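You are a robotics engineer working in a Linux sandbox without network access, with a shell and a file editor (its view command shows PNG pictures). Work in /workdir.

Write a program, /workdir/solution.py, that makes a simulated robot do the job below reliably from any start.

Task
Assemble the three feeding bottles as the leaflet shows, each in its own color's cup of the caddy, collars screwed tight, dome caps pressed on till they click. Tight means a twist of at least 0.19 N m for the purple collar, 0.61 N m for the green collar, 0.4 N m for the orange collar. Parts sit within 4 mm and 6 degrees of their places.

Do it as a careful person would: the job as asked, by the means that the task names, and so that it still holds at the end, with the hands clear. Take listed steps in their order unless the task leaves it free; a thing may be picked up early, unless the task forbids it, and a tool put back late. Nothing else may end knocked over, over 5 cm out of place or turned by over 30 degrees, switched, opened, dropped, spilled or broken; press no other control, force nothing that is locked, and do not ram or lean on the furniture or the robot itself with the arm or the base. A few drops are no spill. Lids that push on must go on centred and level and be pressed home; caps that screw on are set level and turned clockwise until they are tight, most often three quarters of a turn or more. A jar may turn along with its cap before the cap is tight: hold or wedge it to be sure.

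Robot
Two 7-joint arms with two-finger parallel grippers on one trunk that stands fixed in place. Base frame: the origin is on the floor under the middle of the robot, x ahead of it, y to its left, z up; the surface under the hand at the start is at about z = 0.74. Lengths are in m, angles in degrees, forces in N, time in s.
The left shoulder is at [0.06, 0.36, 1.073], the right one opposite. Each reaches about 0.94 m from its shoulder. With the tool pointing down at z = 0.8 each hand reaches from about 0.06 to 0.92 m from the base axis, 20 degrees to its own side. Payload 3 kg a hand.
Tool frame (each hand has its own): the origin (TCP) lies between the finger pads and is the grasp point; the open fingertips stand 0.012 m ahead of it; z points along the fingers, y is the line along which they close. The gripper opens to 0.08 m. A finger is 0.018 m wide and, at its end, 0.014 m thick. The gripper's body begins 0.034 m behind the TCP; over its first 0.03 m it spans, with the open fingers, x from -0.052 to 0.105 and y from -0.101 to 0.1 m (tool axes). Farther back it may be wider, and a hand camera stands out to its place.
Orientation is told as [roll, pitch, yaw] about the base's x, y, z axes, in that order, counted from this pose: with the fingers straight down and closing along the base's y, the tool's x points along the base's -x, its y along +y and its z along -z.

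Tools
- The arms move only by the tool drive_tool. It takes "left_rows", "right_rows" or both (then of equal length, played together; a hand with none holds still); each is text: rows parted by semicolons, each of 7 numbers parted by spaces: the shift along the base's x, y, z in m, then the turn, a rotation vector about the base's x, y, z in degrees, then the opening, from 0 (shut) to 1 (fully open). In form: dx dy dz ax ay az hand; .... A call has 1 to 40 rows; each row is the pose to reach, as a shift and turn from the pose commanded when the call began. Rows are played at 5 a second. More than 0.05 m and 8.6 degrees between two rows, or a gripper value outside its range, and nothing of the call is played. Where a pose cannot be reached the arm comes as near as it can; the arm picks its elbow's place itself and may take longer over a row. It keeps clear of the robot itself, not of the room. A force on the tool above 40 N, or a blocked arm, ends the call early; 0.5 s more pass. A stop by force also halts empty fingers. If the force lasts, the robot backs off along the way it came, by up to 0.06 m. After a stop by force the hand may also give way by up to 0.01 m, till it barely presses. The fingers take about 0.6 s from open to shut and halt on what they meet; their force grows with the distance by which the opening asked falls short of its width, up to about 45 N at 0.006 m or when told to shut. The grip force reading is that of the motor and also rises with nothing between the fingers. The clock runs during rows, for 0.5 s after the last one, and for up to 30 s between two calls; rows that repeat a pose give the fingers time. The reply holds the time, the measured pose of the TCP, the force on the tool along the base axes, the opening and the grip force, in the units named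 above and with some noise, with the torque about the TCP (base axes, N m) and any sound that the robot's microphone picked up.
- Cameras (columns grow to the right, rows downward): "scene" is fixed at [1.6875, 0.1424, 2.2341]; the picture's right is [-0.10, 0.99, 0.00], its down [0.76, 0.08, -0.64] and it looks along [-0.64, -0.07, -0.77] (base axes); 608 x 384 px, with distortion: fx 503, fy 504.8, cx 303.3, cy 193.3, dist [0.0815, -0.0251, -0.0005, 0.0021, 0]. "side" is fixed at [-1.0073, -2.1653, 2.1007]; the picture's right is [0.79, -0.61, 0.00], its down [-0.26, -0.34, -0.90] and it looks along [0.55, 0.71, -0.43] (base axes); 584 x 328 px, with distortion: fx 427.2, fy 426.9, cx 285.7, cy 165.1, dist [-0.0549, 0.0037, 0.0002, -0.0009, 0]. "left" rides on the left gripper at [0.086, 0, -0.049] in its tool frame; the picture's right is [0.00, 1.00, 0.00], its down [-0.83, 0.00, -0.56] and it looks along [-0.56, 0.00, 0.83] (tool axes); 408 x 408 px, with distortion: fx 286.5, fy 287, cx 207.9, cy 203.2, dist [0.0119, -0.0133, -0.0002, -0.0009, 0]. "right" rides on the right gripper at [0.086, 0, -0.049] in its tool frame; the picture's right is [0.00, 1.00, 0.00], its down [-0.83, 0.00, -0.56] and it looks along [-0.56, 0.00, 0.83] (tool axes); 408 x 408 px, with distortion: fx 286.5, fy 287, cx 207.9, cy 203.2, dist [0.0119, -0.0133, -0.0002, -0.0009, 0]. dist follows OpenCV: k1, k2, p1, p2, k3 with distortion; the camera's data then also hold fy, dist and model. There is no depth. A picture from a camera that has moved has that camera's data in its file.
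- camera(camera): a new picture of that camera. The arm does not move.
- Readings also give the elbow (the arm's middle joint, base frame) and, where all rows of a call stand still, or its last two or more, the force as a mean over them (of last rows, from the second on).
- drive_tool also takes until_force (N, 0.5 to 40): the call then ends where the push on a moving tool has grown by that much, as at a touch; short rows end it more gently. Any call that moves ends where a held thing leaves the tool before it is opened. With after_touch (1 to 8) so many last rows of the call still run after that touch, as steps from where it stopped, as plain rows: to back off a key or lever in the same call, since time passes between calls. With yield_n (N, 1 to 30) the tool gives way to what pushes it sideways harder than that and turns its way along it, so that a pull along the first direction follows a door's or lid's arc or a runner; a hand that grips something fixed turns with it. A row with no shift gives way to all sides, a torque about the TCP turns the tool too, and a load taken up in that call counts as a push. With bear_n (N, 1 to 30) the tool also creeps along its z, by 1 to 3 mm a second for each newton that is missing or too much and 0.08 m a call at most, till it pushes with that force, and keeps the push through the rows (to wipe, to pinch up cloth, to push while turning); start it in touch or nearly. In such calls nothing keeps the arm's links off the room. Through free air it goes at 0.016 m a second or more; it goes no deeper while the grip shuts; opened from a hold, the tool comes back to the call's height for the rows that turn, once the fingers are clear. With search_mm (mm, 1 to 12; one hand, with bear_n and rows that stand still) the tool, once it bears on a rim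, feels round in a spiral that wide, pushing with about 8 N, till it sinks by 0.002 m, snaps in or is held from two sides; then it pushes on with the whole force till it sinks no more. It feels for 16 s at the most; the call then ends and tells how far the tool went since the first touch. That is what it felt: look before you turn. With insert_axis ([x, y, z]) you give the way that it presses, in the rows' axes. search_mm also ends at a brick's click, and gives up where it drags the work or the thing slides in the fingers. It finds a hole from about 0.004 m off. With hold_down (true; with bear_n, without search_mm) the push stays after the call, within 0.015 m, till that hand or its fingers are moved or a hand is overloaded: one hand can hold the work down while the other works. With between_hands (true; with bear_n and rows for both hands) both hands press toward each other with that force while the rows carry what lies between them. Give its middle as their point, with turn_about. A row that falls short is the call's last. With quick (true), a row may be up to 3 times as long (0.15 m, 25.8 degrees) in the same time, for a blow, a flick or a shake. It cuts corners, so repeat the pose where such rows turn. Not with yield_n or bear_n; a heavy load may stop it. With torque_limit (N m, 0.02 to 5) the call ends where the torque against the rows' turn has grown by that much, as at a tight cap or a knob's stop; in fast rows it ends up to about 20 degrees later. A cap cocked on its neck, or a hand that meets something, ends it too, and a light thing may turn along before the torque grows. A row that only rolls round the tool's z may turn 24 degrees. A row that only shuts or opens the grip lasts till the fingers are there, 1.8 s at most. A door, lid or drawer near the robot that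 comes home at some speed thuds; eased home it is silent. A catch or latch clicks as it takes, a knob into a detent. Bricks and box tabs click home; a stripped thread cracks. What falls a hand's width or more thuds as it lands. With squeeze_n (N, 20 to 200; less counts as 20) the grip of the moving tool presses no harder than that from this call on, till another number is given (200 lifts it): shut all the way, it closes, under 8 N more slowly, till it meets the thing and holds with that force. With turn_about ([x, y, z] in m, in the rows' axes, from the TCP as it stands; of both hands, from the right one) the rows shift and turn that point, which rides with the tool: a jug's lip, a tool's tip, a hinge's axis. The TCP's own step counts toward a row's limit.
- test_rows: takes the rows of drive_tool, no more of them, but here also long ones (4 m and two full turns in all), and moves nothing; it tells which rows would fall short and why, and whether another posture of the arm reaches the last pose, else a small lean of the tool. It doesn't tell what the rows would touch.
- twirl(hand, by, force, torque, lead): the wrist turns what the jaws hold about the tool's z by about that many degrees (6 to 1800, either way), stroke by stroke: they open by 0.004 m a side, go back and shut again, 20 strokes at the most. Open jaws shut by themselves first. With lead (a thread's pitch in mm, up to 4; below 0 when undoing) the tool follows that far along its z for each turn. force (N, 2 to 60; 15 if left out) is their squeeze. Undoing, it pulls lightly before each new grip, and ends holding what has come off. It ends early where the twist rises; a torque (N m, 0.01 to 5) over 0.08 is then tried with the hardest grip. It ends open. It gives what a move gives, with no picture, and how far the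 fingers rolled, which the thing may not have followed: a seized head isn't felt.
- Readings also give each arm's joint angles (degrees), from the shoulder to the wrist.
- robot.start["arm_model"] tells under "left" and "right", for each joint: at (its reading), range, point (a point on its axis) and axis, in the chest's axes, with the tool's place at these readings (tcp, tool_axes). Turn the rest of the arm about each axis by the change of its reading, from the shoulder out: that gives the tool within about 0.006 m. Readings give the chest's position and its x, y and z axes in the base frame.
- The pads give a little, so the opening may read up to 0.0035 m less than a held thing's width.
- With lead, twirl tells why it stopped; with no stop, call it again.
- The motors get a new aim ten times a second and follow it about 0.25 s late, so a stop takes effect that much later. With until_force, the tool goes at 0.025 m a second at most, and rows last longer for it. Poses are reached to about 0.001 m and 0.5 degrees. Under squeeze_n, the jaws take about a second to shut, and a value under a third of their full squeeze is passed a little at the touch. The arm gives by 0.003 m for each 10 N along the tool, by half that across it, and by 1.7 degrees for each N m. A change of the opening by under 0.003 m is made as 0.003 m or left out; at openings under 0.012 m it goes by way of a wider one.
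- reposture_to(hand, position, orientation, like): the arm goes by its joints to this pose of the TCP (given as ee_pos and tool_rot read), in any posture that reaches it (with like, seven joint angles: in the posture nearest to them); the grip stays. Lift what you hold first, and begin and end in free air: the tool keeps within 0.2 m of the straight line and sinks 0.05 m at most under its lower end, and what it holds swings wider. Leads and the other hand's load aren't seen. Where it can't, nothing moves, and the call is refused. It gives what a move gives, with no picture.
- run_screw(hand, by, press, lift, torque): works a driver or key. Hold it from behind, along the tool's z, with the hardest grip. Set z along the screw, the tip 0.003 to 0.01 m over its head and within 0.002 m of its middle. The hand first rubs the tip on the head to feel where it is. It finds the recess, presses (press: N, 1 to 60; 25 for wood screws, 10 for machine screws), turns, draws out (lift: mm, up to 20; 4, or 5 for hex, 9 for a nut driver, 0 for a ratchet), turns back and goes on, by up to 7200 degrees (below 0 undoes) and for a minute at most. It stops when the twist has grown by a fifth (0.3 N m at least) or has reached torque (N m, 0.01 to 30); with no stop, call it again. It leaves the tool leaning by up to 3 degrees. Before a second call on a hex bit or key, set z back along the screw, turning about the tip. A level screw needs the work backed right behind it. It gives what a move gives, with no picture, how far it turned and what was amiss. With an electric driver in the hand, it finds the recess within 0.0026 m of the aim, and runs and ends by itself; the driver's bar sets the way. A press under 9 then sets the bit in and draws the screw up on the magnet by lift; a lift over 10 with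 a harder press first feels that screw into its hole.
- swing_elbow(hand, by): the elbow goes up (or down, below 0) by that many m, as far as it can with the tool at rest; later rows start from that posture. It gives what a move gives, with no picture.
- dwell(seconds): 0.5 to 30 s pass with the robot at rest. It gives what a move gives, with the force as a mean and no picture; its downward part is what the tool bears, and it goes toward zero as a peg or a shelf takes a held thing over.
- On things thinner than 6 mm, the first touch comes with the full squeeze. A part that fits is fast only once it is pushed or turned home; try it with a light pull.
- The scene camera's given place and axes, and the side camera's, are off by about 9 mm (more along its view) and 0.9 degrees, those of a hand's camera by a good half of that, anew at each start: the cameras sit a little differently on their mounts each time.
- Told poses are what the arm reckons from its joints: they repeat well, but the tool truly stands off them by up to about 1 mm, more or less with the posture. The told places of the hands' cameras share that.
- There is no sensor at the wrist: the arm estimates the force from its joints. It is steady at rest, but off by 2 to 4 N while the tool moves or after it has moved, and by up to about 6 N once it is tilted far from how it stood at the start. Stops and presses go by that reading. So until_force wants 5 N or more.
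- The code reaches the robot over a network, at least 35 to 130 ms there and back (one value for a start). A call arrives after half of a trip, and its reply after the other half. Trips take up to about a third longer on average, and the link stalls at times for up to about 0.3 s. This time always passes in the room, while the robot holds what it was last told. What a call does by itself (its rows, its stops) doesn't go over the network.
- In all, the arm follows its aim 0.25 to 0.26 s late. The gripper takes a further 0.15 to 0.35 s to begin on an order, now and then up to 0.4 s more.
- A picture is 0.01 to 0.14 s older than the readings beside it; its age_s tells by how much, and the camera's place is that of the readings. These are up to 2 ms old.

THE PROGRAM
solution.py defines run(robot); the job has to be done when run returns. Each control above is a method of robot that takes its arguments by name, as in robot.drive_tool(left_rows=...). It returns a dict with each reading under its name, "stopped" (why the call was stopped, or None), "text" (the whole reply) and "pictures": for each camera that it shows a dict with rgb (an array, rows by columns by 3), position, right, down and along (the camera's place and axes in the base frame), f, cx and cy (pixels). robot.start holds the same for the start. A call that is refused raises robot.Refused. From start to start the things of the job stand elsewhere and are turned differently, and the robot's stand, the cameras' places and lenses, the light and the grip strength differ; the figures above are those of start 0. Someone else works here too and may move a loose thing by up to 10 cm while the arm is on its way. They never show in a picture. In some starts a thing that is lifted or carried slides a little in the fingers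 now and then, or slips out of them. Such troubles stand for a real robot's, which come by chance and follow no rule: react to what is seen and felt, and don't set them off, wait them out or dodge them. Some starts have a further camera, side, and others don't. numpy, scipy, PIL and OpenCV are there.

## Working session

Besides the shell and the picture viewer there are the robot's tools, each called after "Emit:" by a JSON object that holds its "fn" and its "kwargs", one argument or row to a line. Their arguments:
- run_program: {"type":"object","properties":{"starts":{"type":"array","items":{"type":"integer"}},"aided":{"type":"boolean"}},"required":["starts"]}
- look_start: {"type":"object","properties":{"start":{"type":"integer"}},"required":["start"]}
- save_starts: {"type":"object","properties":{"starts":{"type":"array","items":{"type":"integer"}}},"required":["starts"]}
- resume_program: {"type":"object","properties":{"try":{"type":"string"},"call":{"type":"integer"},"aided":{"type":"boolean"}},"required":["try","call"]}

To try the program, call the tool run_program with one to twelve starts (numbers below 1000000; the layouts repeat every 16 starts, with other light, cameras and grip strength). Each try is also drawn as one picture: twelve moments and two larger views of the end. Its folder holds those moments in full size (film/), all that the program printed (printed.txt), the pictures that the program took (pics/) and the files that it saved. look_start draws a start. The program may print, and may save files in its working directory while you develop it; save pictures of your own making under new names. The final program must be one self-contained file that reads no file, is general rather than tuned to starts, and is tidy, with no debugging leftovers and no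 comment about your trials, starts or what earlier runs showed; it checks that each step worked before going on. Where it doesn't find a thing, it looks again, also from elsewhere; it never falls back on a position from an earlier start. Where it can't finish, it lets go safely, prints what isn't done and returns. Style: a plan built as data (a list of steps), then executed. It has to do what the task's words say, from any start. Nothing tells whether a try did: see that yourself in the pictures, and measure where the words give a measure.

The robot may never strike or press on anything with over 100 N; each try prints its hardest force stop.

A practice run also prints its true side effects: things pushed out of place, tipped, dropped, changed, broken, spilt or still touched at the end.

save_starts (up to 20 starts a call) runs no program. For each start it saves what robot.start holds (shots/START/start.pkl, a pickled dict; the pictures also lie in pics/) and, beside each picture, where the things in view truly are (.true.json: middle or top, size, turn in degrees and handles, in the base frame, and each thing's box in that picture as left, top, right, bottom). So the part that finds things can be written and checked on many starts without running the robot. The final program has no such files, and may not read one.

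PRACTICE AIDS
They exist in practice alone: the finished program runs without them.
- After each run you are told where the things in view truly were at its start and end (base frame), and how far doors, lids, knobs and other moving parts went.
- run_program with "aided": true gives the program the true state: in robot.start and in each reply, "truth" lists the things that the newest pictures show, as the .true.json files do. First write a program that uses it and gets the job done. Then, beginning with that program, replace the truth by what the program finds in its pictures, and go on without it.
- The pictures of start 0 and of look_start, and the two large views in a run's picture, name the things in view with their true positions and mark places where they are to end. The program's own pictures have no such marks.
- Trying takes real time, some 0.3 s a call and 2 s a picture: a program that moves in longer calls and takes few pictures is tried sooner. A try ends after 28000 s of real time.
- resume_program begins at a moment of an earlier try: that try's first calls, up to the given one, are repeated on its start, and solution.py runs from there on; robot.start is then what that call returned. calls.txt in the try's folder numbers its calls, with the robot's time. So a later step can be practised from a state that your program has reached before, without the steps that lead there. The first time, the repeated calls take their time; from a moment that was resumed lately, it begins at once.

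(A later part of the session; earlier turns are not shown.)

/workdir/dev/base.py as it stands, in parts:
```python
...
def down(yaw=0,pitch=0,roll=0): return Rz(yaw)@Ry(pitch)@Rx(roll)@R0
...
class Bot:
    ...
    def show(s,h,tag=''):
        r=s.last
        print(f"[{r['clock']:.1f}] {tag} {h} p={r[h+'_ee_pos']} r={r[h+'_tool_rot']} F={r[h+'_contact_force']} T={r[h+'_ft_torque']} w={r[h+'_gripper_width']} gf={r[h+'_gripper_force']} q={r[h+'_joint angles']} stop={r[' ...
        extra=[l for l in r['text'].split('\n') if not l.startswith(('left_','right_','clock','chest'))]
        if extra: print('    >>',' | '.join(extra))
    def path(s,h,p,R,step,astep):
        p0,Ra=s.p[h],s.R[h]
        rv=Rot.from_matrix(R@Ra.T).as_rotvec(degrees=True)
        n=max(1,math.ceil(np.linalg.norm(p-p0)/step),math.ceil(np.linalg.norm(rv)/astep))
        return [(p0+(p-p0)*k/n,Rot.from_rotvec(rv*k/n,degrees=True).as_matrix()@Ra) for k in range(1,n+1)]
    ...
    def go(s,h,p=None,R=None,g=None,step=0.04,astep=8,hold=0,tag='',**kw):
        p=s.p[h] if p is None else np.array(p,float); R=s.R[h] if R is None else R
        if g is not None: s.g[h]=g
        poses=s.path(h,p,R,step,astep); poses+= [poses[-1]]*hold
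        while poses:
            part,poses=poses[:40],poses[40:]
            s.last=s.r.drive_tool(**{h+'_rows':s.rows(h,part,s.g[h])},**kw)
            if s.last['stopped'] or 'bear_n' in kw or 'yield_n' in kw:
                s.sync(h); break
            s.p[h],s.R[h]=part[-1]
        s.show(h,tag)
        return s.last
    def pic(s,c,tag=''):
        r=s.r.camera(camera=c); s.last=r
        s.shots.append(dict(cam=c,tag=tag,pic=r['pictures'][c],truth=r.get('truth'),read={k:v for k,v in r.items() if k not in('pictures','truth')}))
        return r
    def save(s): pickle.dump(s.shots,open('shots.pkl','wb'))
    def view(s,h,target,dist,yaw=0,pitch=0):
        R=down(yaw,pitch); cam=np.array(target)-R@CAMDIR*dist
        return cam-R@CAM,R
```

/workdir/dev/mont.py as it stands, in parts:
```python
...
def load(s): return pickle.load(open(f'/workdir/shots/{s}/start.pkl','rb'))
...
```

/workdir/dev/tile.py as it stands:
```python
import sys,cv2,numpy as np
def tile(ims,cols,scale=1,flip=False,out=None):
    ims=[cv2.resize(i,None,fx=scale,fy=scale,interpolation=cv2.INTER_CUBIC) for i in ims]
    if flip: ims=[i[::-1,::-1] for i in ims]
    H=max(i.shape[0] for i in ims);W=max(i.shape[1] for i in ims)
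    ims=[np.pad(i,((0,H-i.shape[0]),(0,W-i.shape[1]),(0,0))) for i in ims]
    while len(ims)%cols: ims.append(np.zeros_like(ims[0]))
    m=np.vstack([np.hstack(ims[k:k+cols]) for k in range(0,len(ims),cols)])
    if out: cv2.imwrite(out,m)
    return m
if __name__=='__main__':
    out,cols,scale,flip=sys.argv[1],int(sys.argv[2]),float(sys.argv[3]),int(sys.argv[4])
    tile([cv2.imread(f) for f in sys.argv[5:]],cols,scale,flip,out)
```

View /workdir/v/a.png

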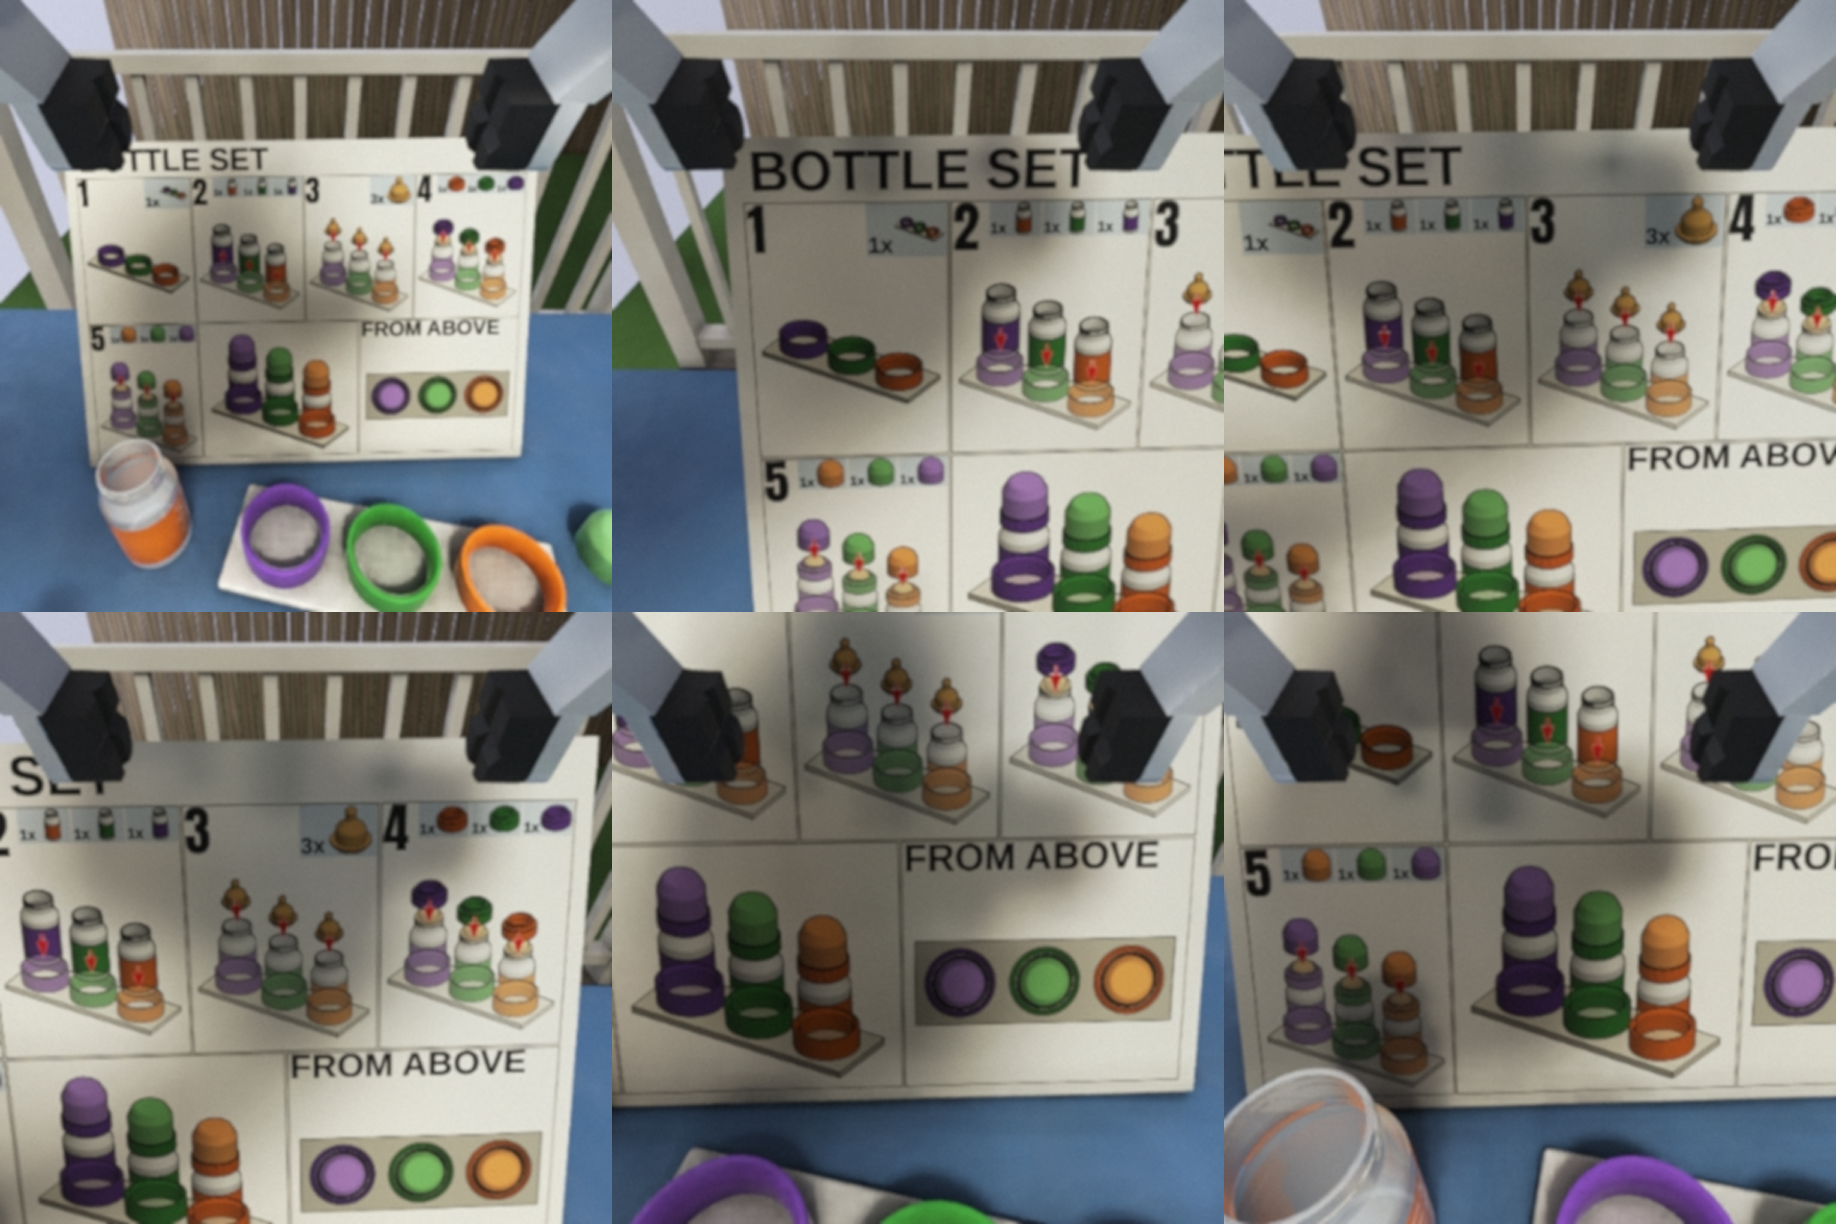

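View /workdir/v/b.png

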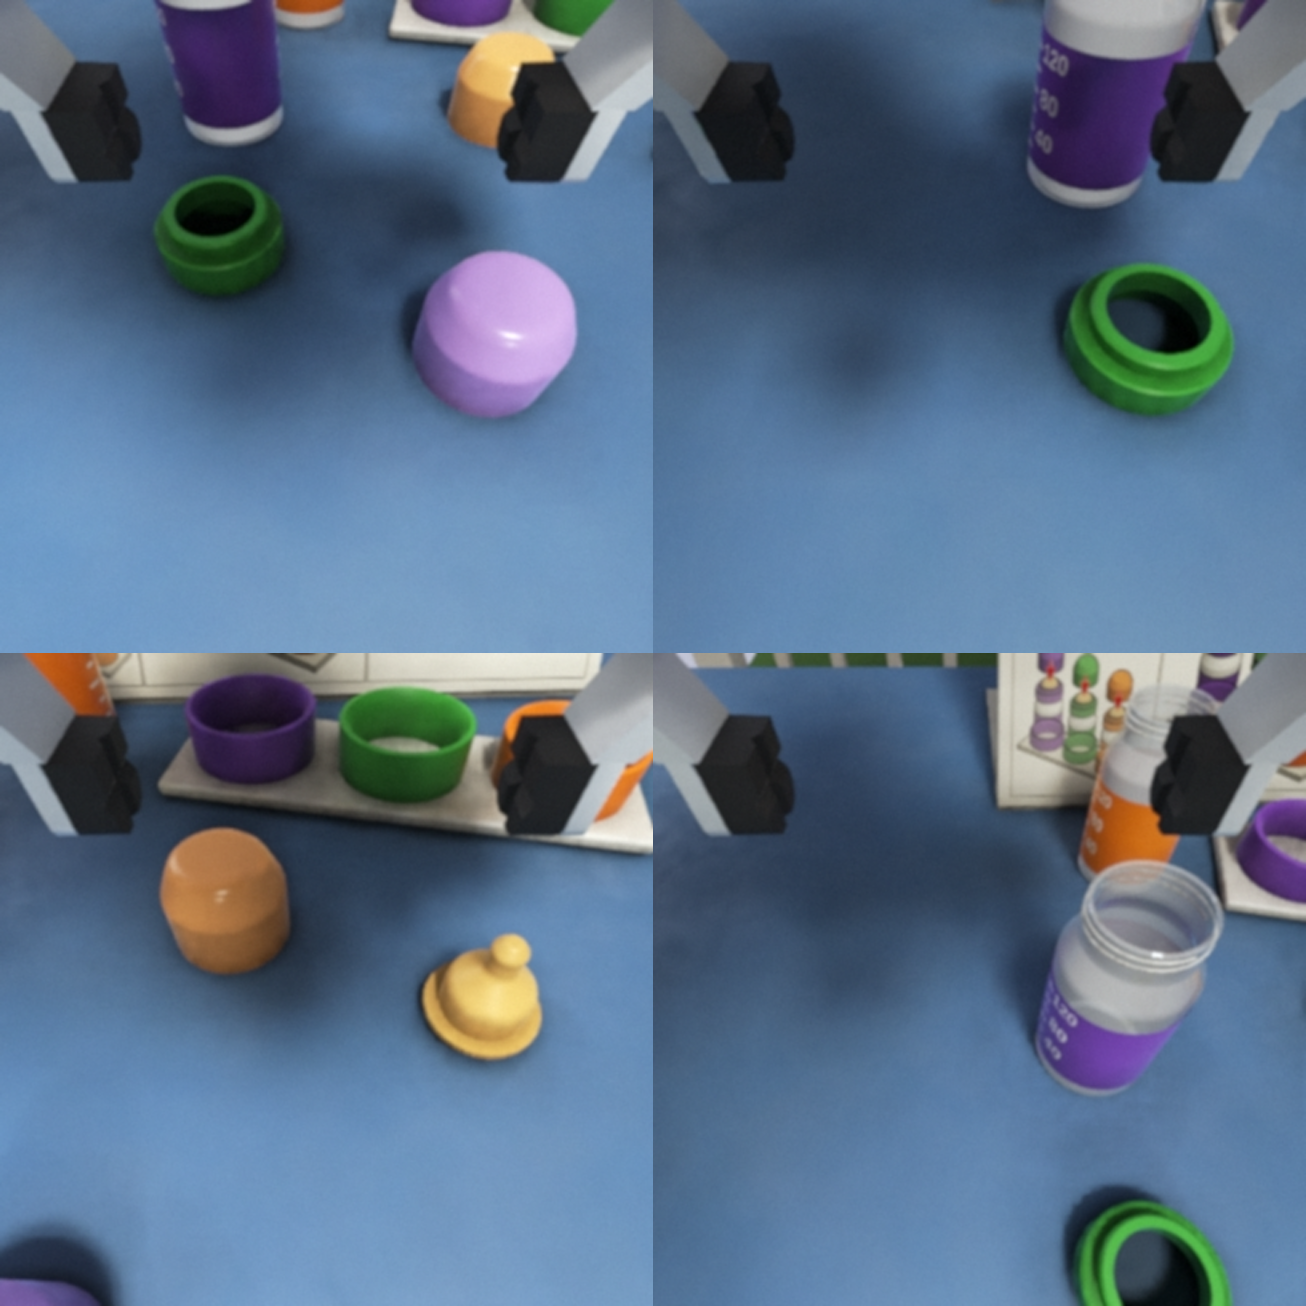

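```bash
cd /workdir; python3 - <<'E'
s=open('dev/base.py').read()
s=s.replace("if s.last['stopped'] or 'bear_n'","if s.last['stopped'] or 'out of reach' in s.last['text'] or 'bear_n'")
s=s.replace("if not l.startswith(('left_','right_','clock','chest'))]","if not l.startswith(('left_','right_','clock','chest','left joints allow','right joints allow'))]")
open('dev/base.py','w').write(s)
E
cat > dev/e2.py <<'E'
def run(robot):
    b=Bot(robot)
    S=np.array([0.5,0.05,1.0])
    for name,t,zg in [('dome',(0.442,0.124),0.765),('collar',(0.498,0.229),0.7555),('nipple',(0.556,-0.012),0.762),('bottle',(0.601,0.236),0.836)]:
        p,R=b.view('right',S+[0,0,-0.015],0.20,90,-56); b.go('right',p+[0,-0.1,0.05],R)
        b.go('left',[*t,0.98],down(0),g=1); b.go('left',[*t,zg+0.04]); b.go('left',[*t,zg],step=0.01)
        b.go('left',g=0,hold=5,squeeze_n=20,tag='grip '+name)
        b.go('left',[*t,0.98]); b.pic('left','held '+name)
        b.go('left',S,down(-90))
        dz=-0.04 if name=='bottle' else 0
        for pitch,z in ((-56,-0.008),(-85,-0.015)):
            p,R=b.view('right',S+[0,0,z+dz],0.17,90,pitch); b.go('right',p,R); b.pic('right','side '+name)
        p,R=b.view('right',S+[0,0,-0.015],0.20,90,-56); b.go('right',p+[0,-0.1,0.05],R)
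        b.go('left',[*t,0.98],down(0)); b.go('left',[*t,zg+0.02]); b.go('left',[*t,zg],step=0.005); b.go('left',g=1,hold=3); b.go('left',[*t,0.98])
    # caddy close-ups
    b.go('right',[0.4,-0.35,1.05],down(0))
    for yaw,pitch in ((0,25),(0,-15),(-60,10)):
        p,R=b.view('left',(0.713,0.005,0.76),0.25,yaw,pitch); b.go('left',p,R); b.pic('left','caddy')
    b.save()
E
cat dev/base.py dev/e2.py > solution.py
```

```text
(no output)
```

Emit:
{"fn": "run_program", "kwargs": {
  "starts": [1],
  "aided": true
}}

```text
start 1: the program ran to its end; ended at 123 s after 79 calls; force stops 0; side effects: none; picture: runs/003_start1/film.png
truly, at the start (base frame, m): bottle caddy middle [0.713, 0.005, 0.758], turned -101.0 degrees; purple feeding bottle middle [0.601, 0.236, 0.793], turned -83.0 degrees; bottle nipple middle [0.44, -0.191, 0.762], turned -79.0 degrees; green feeding bottle middle [0.677, -0.269, 0.793], turned -176.0 degrees; bottle nipple middle [0.556, -0.012, 0.762], turned 144.0 degrees; orange feeding bottle middle [0.737, 0.198, 0.793], turned -93.0 degrees; bottle nipple middle [0.629, -0.177, 0.762], turned 44.0 degrees; purple collar middle [0.53, -0.211, 0.752], turned -79.0 degrees; purple dome cap middle [0.442, 0.124, 0.76], turned 144.0 degrees; green collar middle [0.498, 0.229, 0.752], turned -3.0 degrees; green dome cap middle [0.726, -0.179, 0.76], turned -27.0 degrees; orange collar middle [0.764, -0.329, 0.752], turned -59.0 degrees; orange dome cap middle [0.6, 0.088, 0.76], turned -15.0 degrees; leaflet middle [0.902, 0.075, 0.873], turned -88.0 degrees
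truly, at the end (base frame, m): bottle caddy middle [0.713, 0.005, 0.758], turned -101.0 degrees; purple feeding bottle middle [0.601, 0.236, 0.793], turned -76.0 degrees; bottle nipple middle [0.44, -0.191, 0.762], turned -79.0 degrees; green feeding bottle middle [0.677, -0.269, 0.793], turned -176.0 degrees; bottle nipple middle [0.557, -0.012, 0.762], turned 144.0 degrees; orange feeding bottle middle [0.737, 0.198, 0.793], turned -93.0 degrees; bottle nipple middle [0.629, -0.177, 0.762], turned 44.0 degrees; purple collar middle [0.53, -0.211, 0.752], turned -79.0 degrees; purple dome cap middle [0.442, 0.124, 0.76], turned 144.0 degrees; green collar middle [0.497, 0.229, 0.752], turned -3.0 degrees; green dome cap middle [0.726, -0.179, 0.76], turned -27.0 degrees; orange collar middle [0.764, -0.329, 0.752], turned -59.0 degrees; orange dome cap middle [0.6, 0.088, 0.76], turned -15.0 degrees; leaflet middle [0.902, 0.075, 0.873], turned -88.0 degrees
 T=[-0.07, -0.03, -0.09] w=0.0426 gf=19.8 q=[6.6, 7.5, 6.4, 123.3, -1.1, 49.4, 13.8] stop=None
[98.7]  left p=[0.4998, 0.0504, 0.9999] r=[0.1, 0.0, -89.8] F=[1.6, 0.7, 0.0] T=[0.04, 0.1, -0.16] w=0.0426 gf=19.2 q=[15.4, 3.2, 20.0, 126.0, -1.5, 51.0, -53.5] stop=None
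[100.1]  right p=[0.5002, -0.0304, 0.9954] r=[-0.1, -55.9, 90.2] F=[-1.0, -2.7, 0.8] T=[-0.07, -0.25, 0.13] w=0.08 gf=0.1 q=[43.2, 2.6, -16.4, 135.4, 82.8, 48.8, -126.8] stop=None
[101.5]  right p=[0.4998, -0.0418, 0.9447] r=[-2.7, -84.8, 92.8] F=[-1.3, 0.3, -0.1] T=[0.06, -0.15, 0.09] w=0.08 gf=0.1 q=[37.3, 18.7, -21.2, 136.3, 105.8, 83.7, -153.2] stop=None
[103.1]  right p=[0.5004, -0.1618, 1.0781] r=[-0.3, -55.9, 90.3] F=[-2.0, 0.0, -1.1] T=[-0.16, -0.25, 0.02] w=0.08 gf=0.0 q=[33.9, -13.8, -24.3, 140.6, 61.4, 59.4, -117.5] stop=None
[106.0]  left p=[0.6006, 0.2362, 0.98] r=[0.3, 0.0, -0.2] F=[1.8, 0.3, -1.3] T=[0.08, 0.07, 0.04] w=0.0426 gf=20.2 q=[6.6, 7.4, 6.4, 123.5, -1.5, 49.2, 13.8] stop=None
[107.4]  left p=[0.6011, 0.2361, 0.8568] r=[0.3, -0.1, -0.3] F=[-0.9, 0.4, -2.1] T=[-0.12, -0.33, -0.12] w=0.0426 gf=19.4 q=[7.3, 20.7, 5.5, 126.3, -4.0, 33.2, 15.5] stop=None
[109.0]  left p=[0.6015, 0.2358, 0.843] r=[0.2, -0.1, 0.2] F=[-2.0, 2.7, 13.6] T=[-0.23, 0.09, -0.15] w=0.0426 gf=19.8 q=[7.5, 22.5, 5.2, 126.1, -4.1, 31.5, 16.0] stop=None
[111.1]  left p=[0.6015, 0.2358, 0.843] r=[0.3, 0.0, 0.2] F=[2.4, 0.8, -0.8] T=[-0.06, 0.15, -0.08] w=0.0798 gf=0.1 q=[7.6, 22.4, 5.1, 126.0, -4.2, 31.8, 16.1] stop=None
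[112.5]  left p=[0.6005, 0.2364, 0.9798] r=[0.3, 0.1, 0.2] F=[0.7, 0.3, -2.4] T=[-0.16, 0.05, -0.07] w=0.0798 gf=0.1 q=[6.8, 7.4, 6.3, 123.5, -1.4, 49.3, 14.2] stop=None
[115.6]  right p=[0.4, -0.3499, 1.0505] r=[-0.1, -0.2, -0.1] F=[-0.7, 0.5, 2.4] T=[-0.1, -0.04, 0.12] w=0.08 gf=0.1 q=[-11.4, -37.6, 12.6, 156.3, 8.7, 60.7, -5.5] stop=None
[118.4]  left p=[0.7127, 0.0363, 0.9333] r=[0.2, 21.5, 0.2] F=[0.5, 1.3, 1.5] T=[-0.04, -0.15, -0.1] w=0.0798 gf=0.2 q=[21.4, 70.6, 9.4, 23.8, 0.4, 105.4, 26.3] stop=None
    >> left hand out of reach, approached as far as the arm can: row 7 (row 7: the arm is stretched; short by 0.037 m and 3.0 degrees)
[120.5]  left p=[0.6195, 0.0055, 0.8982] r=[-0.3, -14.8, 0.0] F=[0.6, 0.3, -0.1] T=[0.03, -0.14, -0.13] w=0.0798 gf=0.1 q=[30.5, 27.3, 2.5, 111.4, -17.9, 29.9, 47.3] stop=None
[123.1]  left p=[0.6991, 0.0281, 0.9247] r=[-0.3, 10.1, -60.2] F=[0.5, -0.3, 0.0] T=[0.12, -0.08, -0.04] w=0.0798 gf=0.0 q=[18.4, 46.5, 15.5, 70.1, -16.7, 74.1, -24.2] stop=None
```

```bash
cd /workdir; grep -A3 -E "grip " runs/003_start1/printed.txt | cut -c1-220; grep '>>' runs/003_start1/printed.txt; python3 - <<'E'
import pickle,sys,cv2
sys.path.insert(0,'dev')
from tile import tile
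S=pickle.load(open('runs/003_start1/shots.pkl','rb'))
print([s['tag'] for s in S])
tile([s['pic']['rgb'][...,::-1].copy() for s in S[:12]],6,0.8,1,'v/a.png')
tile([s['pic']['rgb'][110:330,100:320,::-1].copy() for s in S if s['tag'].startswith('side')],4,2.2,1,'v/b.png')
E
```

```text
[11.2] grip dome left p=[0.4422, 0.1246, 0.765] r=[0.0, 0.0, 0.2] F=[1.0, 2.3, 0.1] T=[0.0, 0.01, -0.02] w=0.0466 gf=17.5 q=[22.9, 23.5, 6.4, 144.5, -12.1, 12.3, 40.8] stop=None
[12.9]  left p=[0.442, 0.1242, 0.9795] r=[0.1, 0.1, 0.2] F=[-0.4, 0.7, -1.9] T=[-0.03, 0.02, -0.1] w=0.0466 gf=17.5 q=[18.1, -9.7, 13.7, 144.1, 3.2, 45.4, 29.5] stop=None
[15.9]  left p=[0.5003, 0.0497, 0.9997] r=[0.3, 0.0, -89.6] F=[0.1, -0.7, -0.2] T=[-0.06, -0.02, -0.06] w=0.0466 gf=17.2 q=[21.9, 3.2, 13.4, 126.0, -1.3, 50.7, -53.5] stop=None
[17.3]  right p=[0.4999, -0.0312, 1.0354] r=[0.0, -56.0, 90.1] F=[-2.8, -1.0, -0.5] T=[-0.07, -0.21, -0.11] w=0.08 gf=0.0 q=[49.7, -2.1, -22.9, 135.3, 77.8, 48.5, -120.6] stop=None
--
[37.6] grip collar left p=[0.4981, 0.229, 0.7553] r=[-0.2, 0.0, -0.1] F=[-0.5, 1.3, -0.9] T=[-0.15, -0.05, -0.01] w=0.0533 gf=20.0 q=[12.1, 25.8, 3.3, 142.7, -6.3, 11.6, 21.1] stop=None
[39.4]  left p=[0.4979, 0.2289, 0.9803] r=[-0.1, 0.0, -0.1] F=[1.4, 1.1, -0.6] T=[-0.04, 0.1, 0.0] w=0.0533 gf=20.4 q=[9.1, -8.2, 7.5, 142.6, 1.7, 45.5, 15.3] stop=None
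[42.4]  left p=[0.4993, 0.05, 0.9996] r=[-0.2, -0.2, -89.7] F=[0.0, 2.7, -0.5] T=[-0.22, -0.15, -0.21] w=0.0533 gf=20.2 q=[20.3, 3.2, 15.0, 125.8, -0.7, 51.2, -54.0] stop=None
[43.7]  right p=[0.5001, -0.0313, 1.036] r=[-0.1, -56.0, 90.1] F=[-2.1, -1.5, 0.6] T=[-0.03, -0.16, -0.1] w=0.08 gf=0.1 q=[48.3, -2.2, -21.5, 135.3, 77.8, 48.5, -120.5] stop=None
--
[65.8] grip nipple left p=[0.5557, -0.0114, 0.7614] r=[0.0, -0.1, -0.2] F=[1.5, 0.5, 0.3] T=[-0.1, 0.14, -0.08] w=0.026 gf=18.5 q=[25.4, 41.3, 11.1, 109.2, -14.4, 30.8, 46.1] stop=None
[67.6]  left p=[0.5555, -0.0115, 0.9799] r=[0.0, 0.0, -0.2] F=[0.3, 1.7, -0.5] T=[-0.25, 0.02, 0.02] w=0.026 gf=18.8 q=[21.7, 18.2, 16.4, 109.0, -6.2, 53.6, 40.8] stop=None
[70.6]  left p=[0.5004, 0.0501, 0.9997] r=[-0.2, 0.1, -89.8] F=[0.6, 1.1, -0.1] T=[-0.17, 0.04, 0.01] w=0.026 gf=18.6 q=[11.0, 3.6, 24.3, 125.6, -1.9, 51.4, -53.3] stop=None
[71.9]  right p=[0.5, -0.031, 1.0359] r=[-0.5, -56.0, 90.5] F=[-2.8, -1.3, -0.2] T=[-0.22, -0.4, 0.05] w=0.08 gf=0.1 q=[47.1, -2.2, -20.3, 135.4, 77.9, 48.4, -120.8] stop=None
--
[94.4] grip bottle left p=[0.6008, 0.2359, 0.8368] r=[-0.1, -0.1, 0.1] F=[1.7, 1.1, 1.9] T=[-0.02, 0.14, -0.05] w=0.0477 gf=20.1 q=[7.4, 23.1, 5.2, 126.2, -3.8, 30.7, 15.6] stop=None
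[95.7]  left p=[0.6008, 0.2363, 0.9799] r=[0.0, 0.2, 0.2] F=[0.3, 0.6, -1.1] T=[-0.07, -0.03, -0.09] w=0.0426 gf=19.8 q=[6.6, 7.5, 6.4, 123.3, -1.1, 49.4, 13.8] stop=None
[98.7]  left p=[0.4998, 0.0504, 0.9999] r=[0.1, 0.0, -89.8] F=[1.6, 0.7, 0.0] T=[0.04, 0.1, -0.16] w=0.0426 gf=19.2 q=[15.4, 3.2, 20.0, 126.0, -1.5, 51.0, -53.5] stop=None
[100.1]  right p=[0.5002, -0.0304, 0.9954] r=[-0.1, -55.9, 90.2] F=[-1.0, -2.7, 0.8] T=[-0.07, -0.25, 0.13] w=0.08 gf=0.1 q=[43.2, 2.6, -16.4, 135.4, 82.8, 48.8, -126.8] stop=None
    >> left hand out of reach, approached as far as the arm can: row 7 (row 7: the arm is stretched; short by 0.037 m and 3.0 degrees)
['held dome', 'side dome', 'side dome', 'held collar', 'side collar', 'side collar', 'held nipple', 'side nipple', 'side nipple', 'held bottle', 'side bottle', 'side bottle', 'caddy', 'caddy', 'caddy']
```

View /workdir/v/a.png

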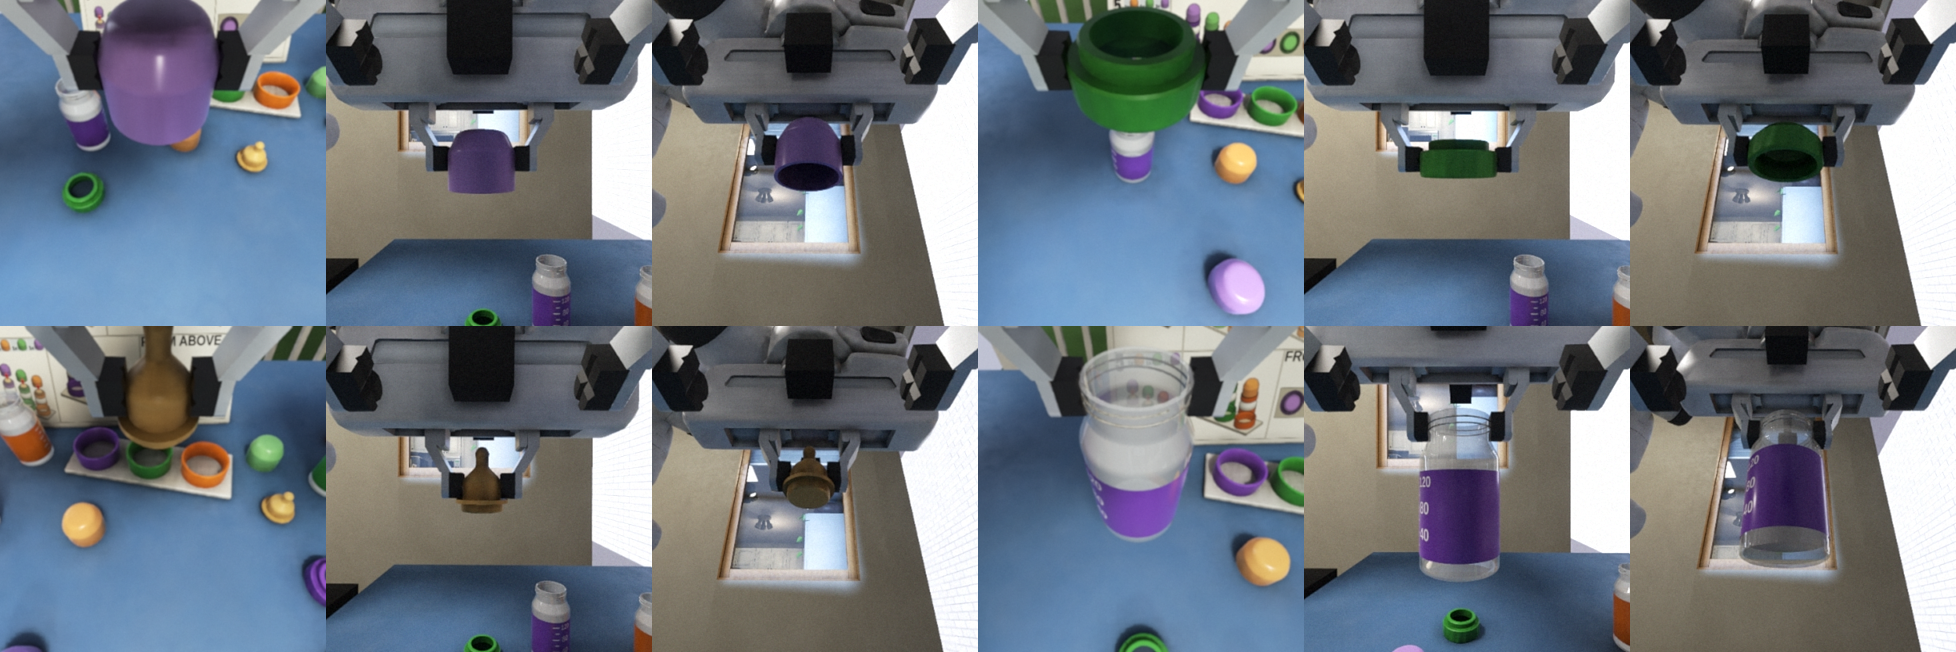

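View /workdir/v/b.png

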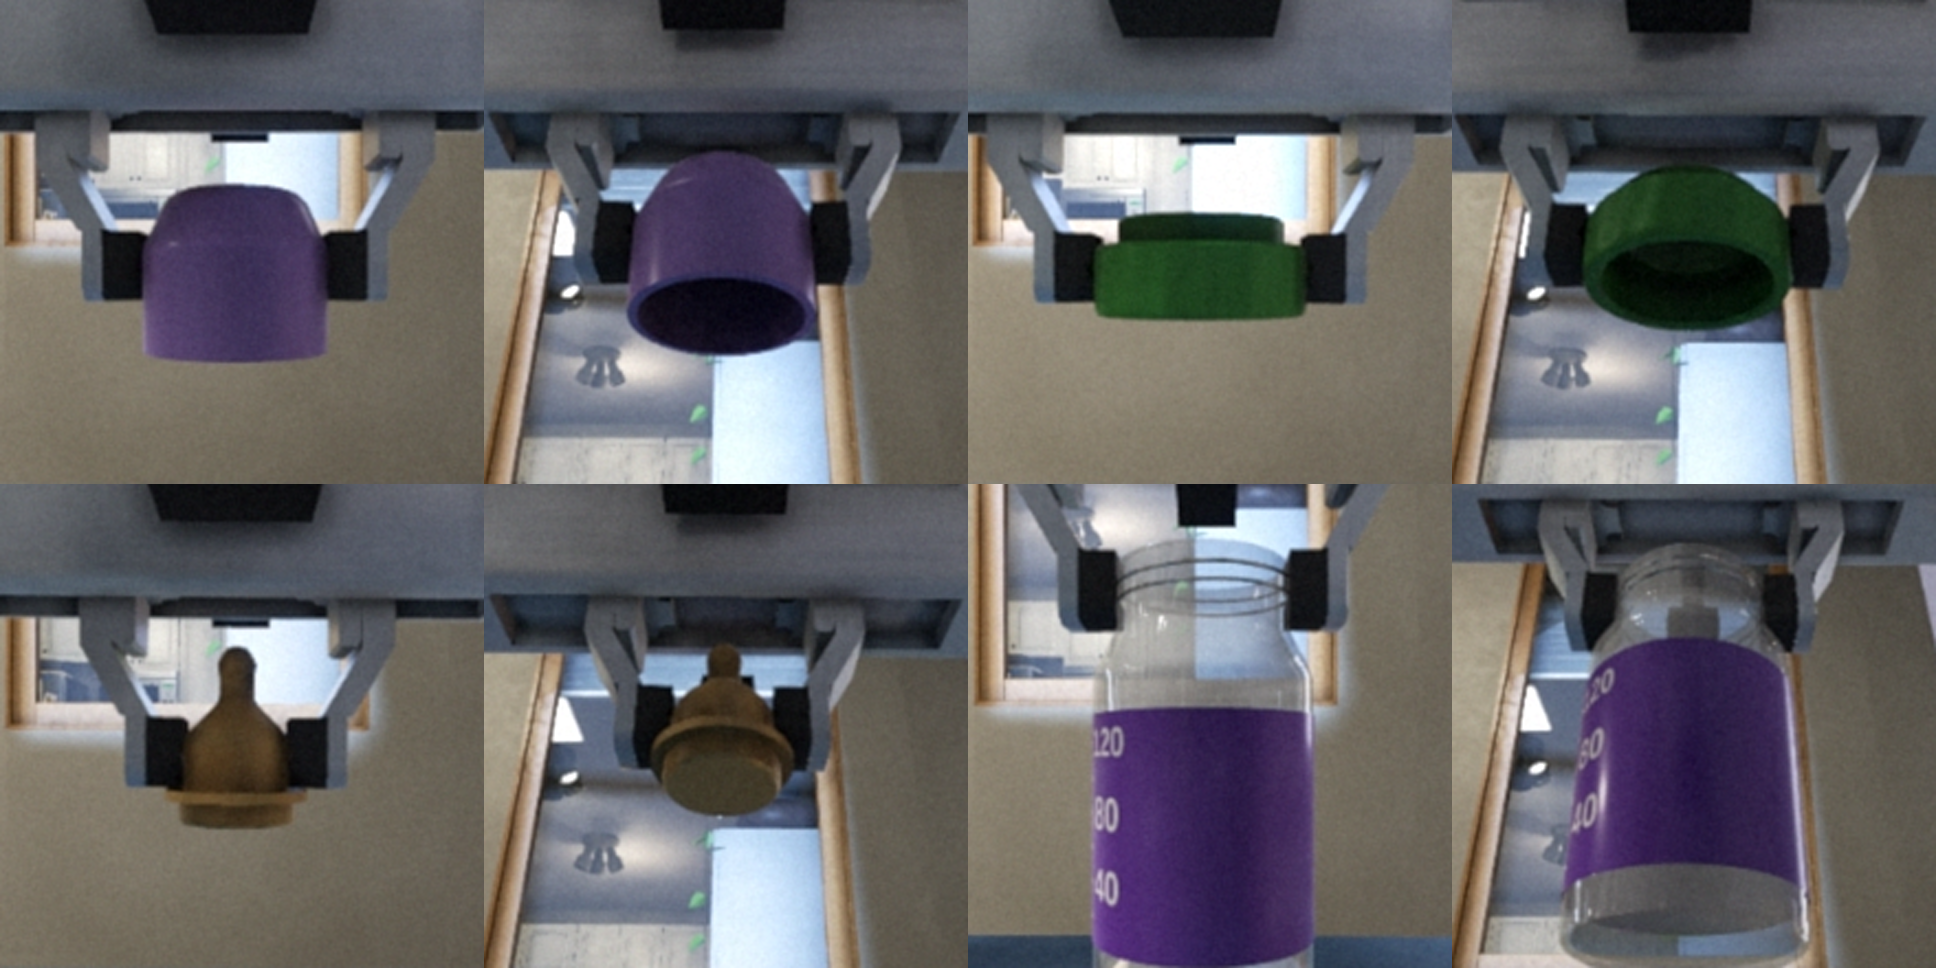

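```bash
cd /workdir; python3 - <<'E'
import pickle,sys,cv2
sys.path.insert(0,'dev')
from tile import tile
S=pickle.load(open('runs/003_start1/shots.pkl','rb'))
tile([s['pic']['rgb'][100:408,:,::-1].copy() for s in S[12:]]+[S[9]['pic']['rgb'][100:408,:,::-1].copy()],2,2.2,1,'v/a.png')
for s in S[12:]: print({k:v for k,v in s['pic'].items() if k!='rgb'})
E
```

```text
{'position': array([0.6506, 0.0356, 1.01  ]), 'right': array([-0.0032,  1.    ,  0.0036]), 'down': array([0.9756, 0.0024, 0.2197]), 'along': array([ 0.2196,  0.0042, -0.9756]), 'f': 286.5, 'cx': 207.9, 'cy': 203.2, 'fy': 287.0, 'dist': array([ 0.0119, -0.0133, -0.0002, -0.0009,  0.    ]), 'model': 'radial', 'age_s': 0.027}
{'position': array([0.5242, 0.0054, 0.9231]), 'right': array([ 0.0011,  1.    , -0.0051]), 'down': array([0.655 , 0.0031, 0.7556]), 'along': array([ 0.7556, -0.0041, -0.655 ]), 'f': 286.5, 'cx': 207.9, 'cy': 203.2, 'fy': 287.0, 'dist': array([ 0.0119, -0.0133, -0.0002, -0.0009,  0.    ]), 'model': 'radial', 'age_s': 0.034}
{'position': array([0.662, 0.094, 0.988]), 'right': array([ 0.8677,  0.4971, -0.0036]), 'down': array([ 0.4549, -0.791 ,  0.4093]), 'along': array([ 0.2006, -0.3567, -0.9125]), 'f': 286.5, 'cx': 207.9, 'cy': 203.2, 'fy': 287.0, 'dist': array([ 0.0119, -0.0133, -0.0002, -0.0009,  0.    ]), 'model': 'radial', 'age_s': 0.023}
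```

View /workdir/v/a.png

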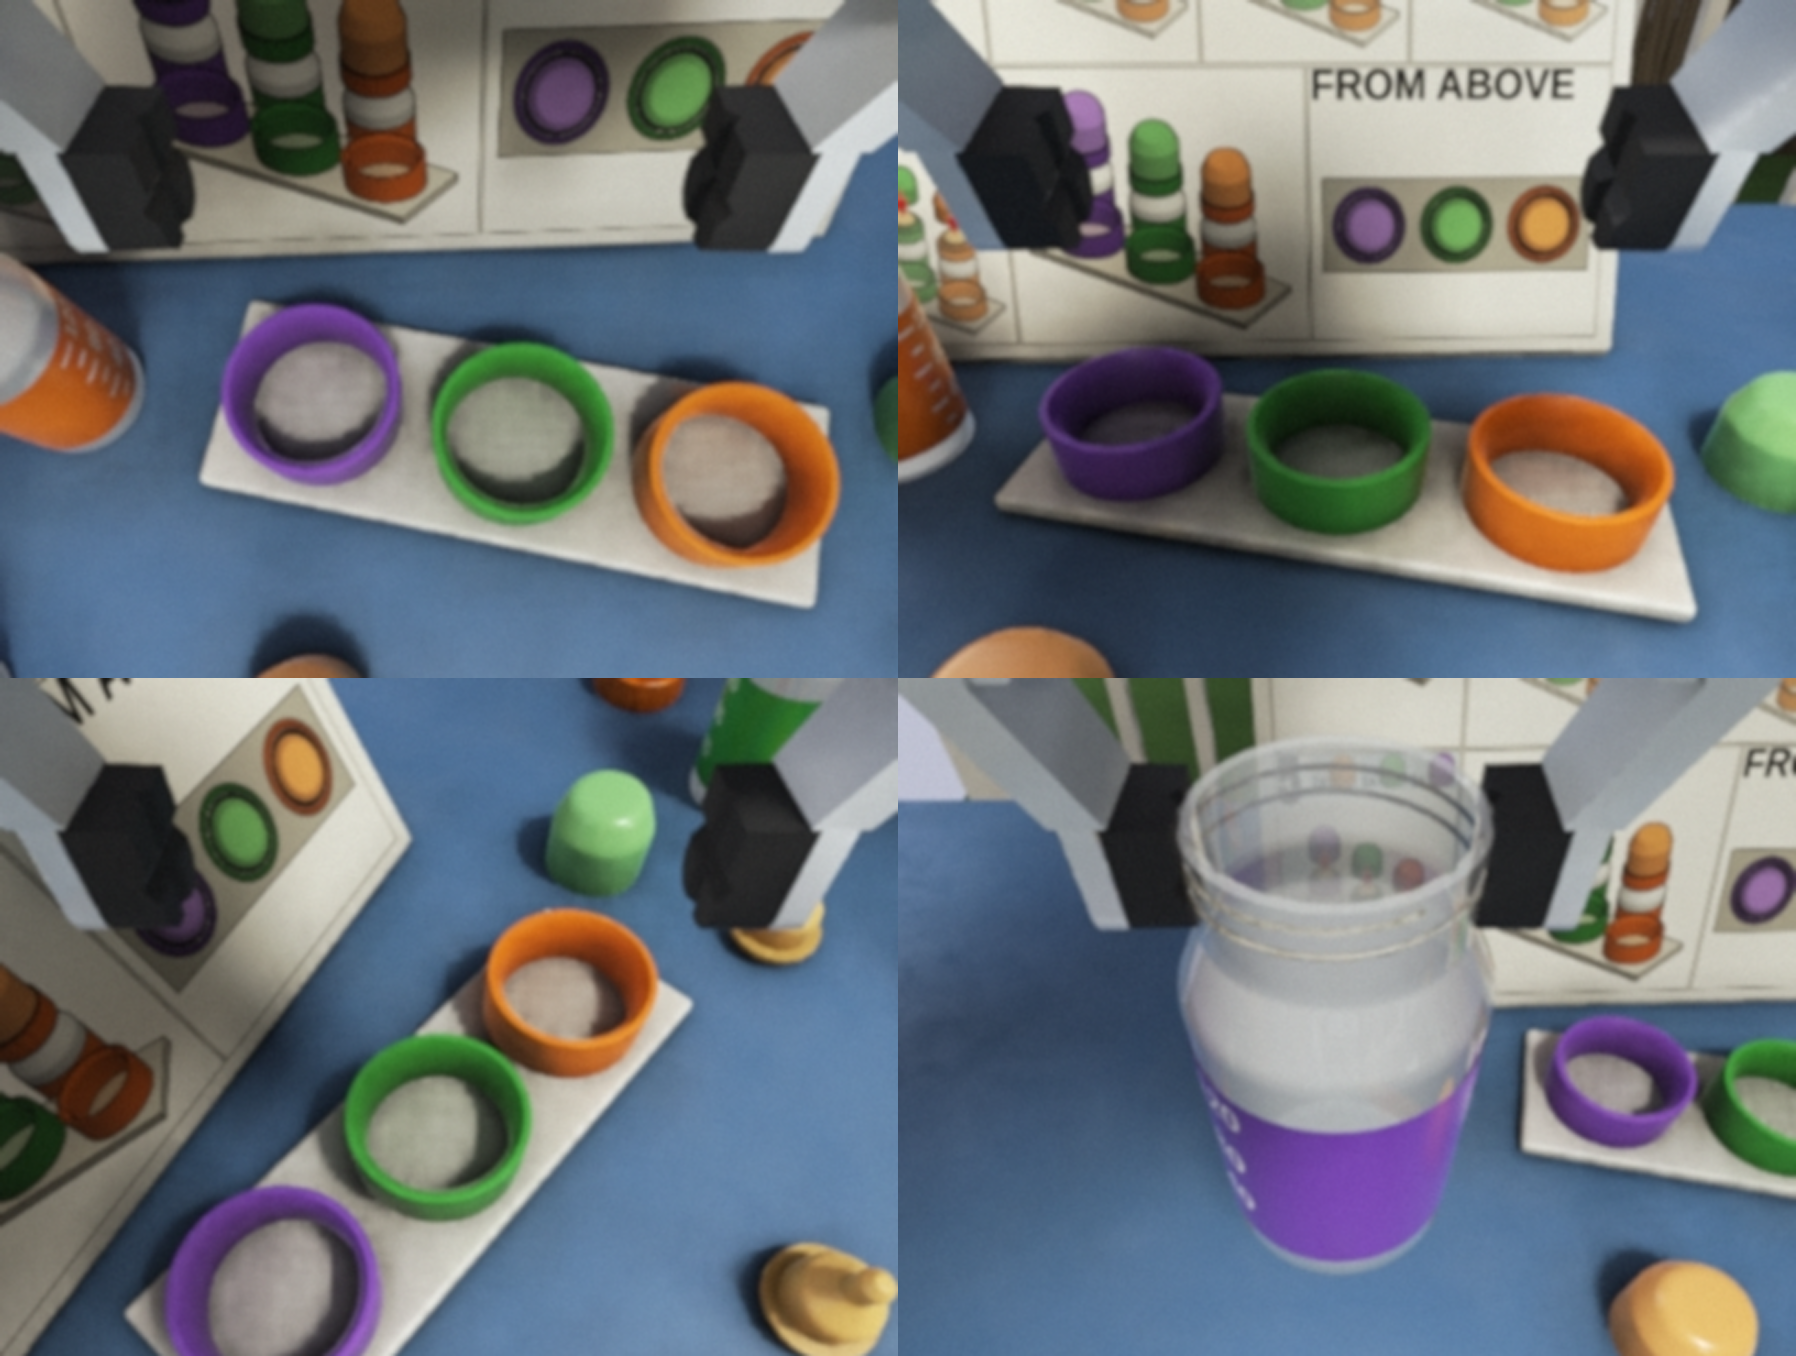

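```bash
cd /workdir; cat > dev/e3.py <<'E'
def tr(b,names):
    for t in b.last.get('truth') or []:
        if any(n in t['name'] for n in names): print('      T',t['name'],t['centre'],t['yaw'],t['tilt'],t['foot_top_z'])
def run(robot):
    b=Bot(robot); h='left'
    a=np.radians(-101); cup=np.array([0.713,0.005])-0.082*np.array([np.cos(a),np.sin(a)])
    p,R=b.view('right',[*cup,0.84],0.30,50,-35); b.go('right',p,R)
    def pick(t,zg,zt=0.98):
        b.go(h,[*t,0.98],down(0),g=1); b.go(h,[*t,zg+0.04]); b.go(h,[*t,zg],step=0.01)
        b.go(h,g=0,hold=5,squeeze_n=20,tag='grip'); b.go(h,[*t,zt]); b.go(h,[*cup,zt])
    def look(tag): b.pic('right',tag); tr(b,['caddy','purple f','green coll','purple dome','nipple'])
    pick((0.601,0.236),0.841,0.98)
    b.go(h,[*cup,0.885]); b.go(h,[*cup,0.84],step=0.005,until_force=6,tag='bottle down')
    b.go(h,g=0.7,hold=3); b.go(h,[*cup,0.98]); look('bottle')
    pick((0.556,-0.012),0.7625)
    b.go(h,[*cup,0.885]); look('nipple over'); b.go(h,[*cup,0.858],step=0.003,until_force=5,tag='nipple down'); look('nipple down')
    b.go(h,g=0.5,hold=3); b.go(h,[*cup,0.98]); look('nipple')
    pick((0.498,0.229),0.760)
    b.go(h,[*cup,0.885]); look('collar over'); b.go(h,[*cup,0.85],step=0.003,until_force=6,tag='collar down'); look('collar down')
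    b.save()
E
cat dev/base.py dev/e3.py > solution.py
```

```text
(no output)
```

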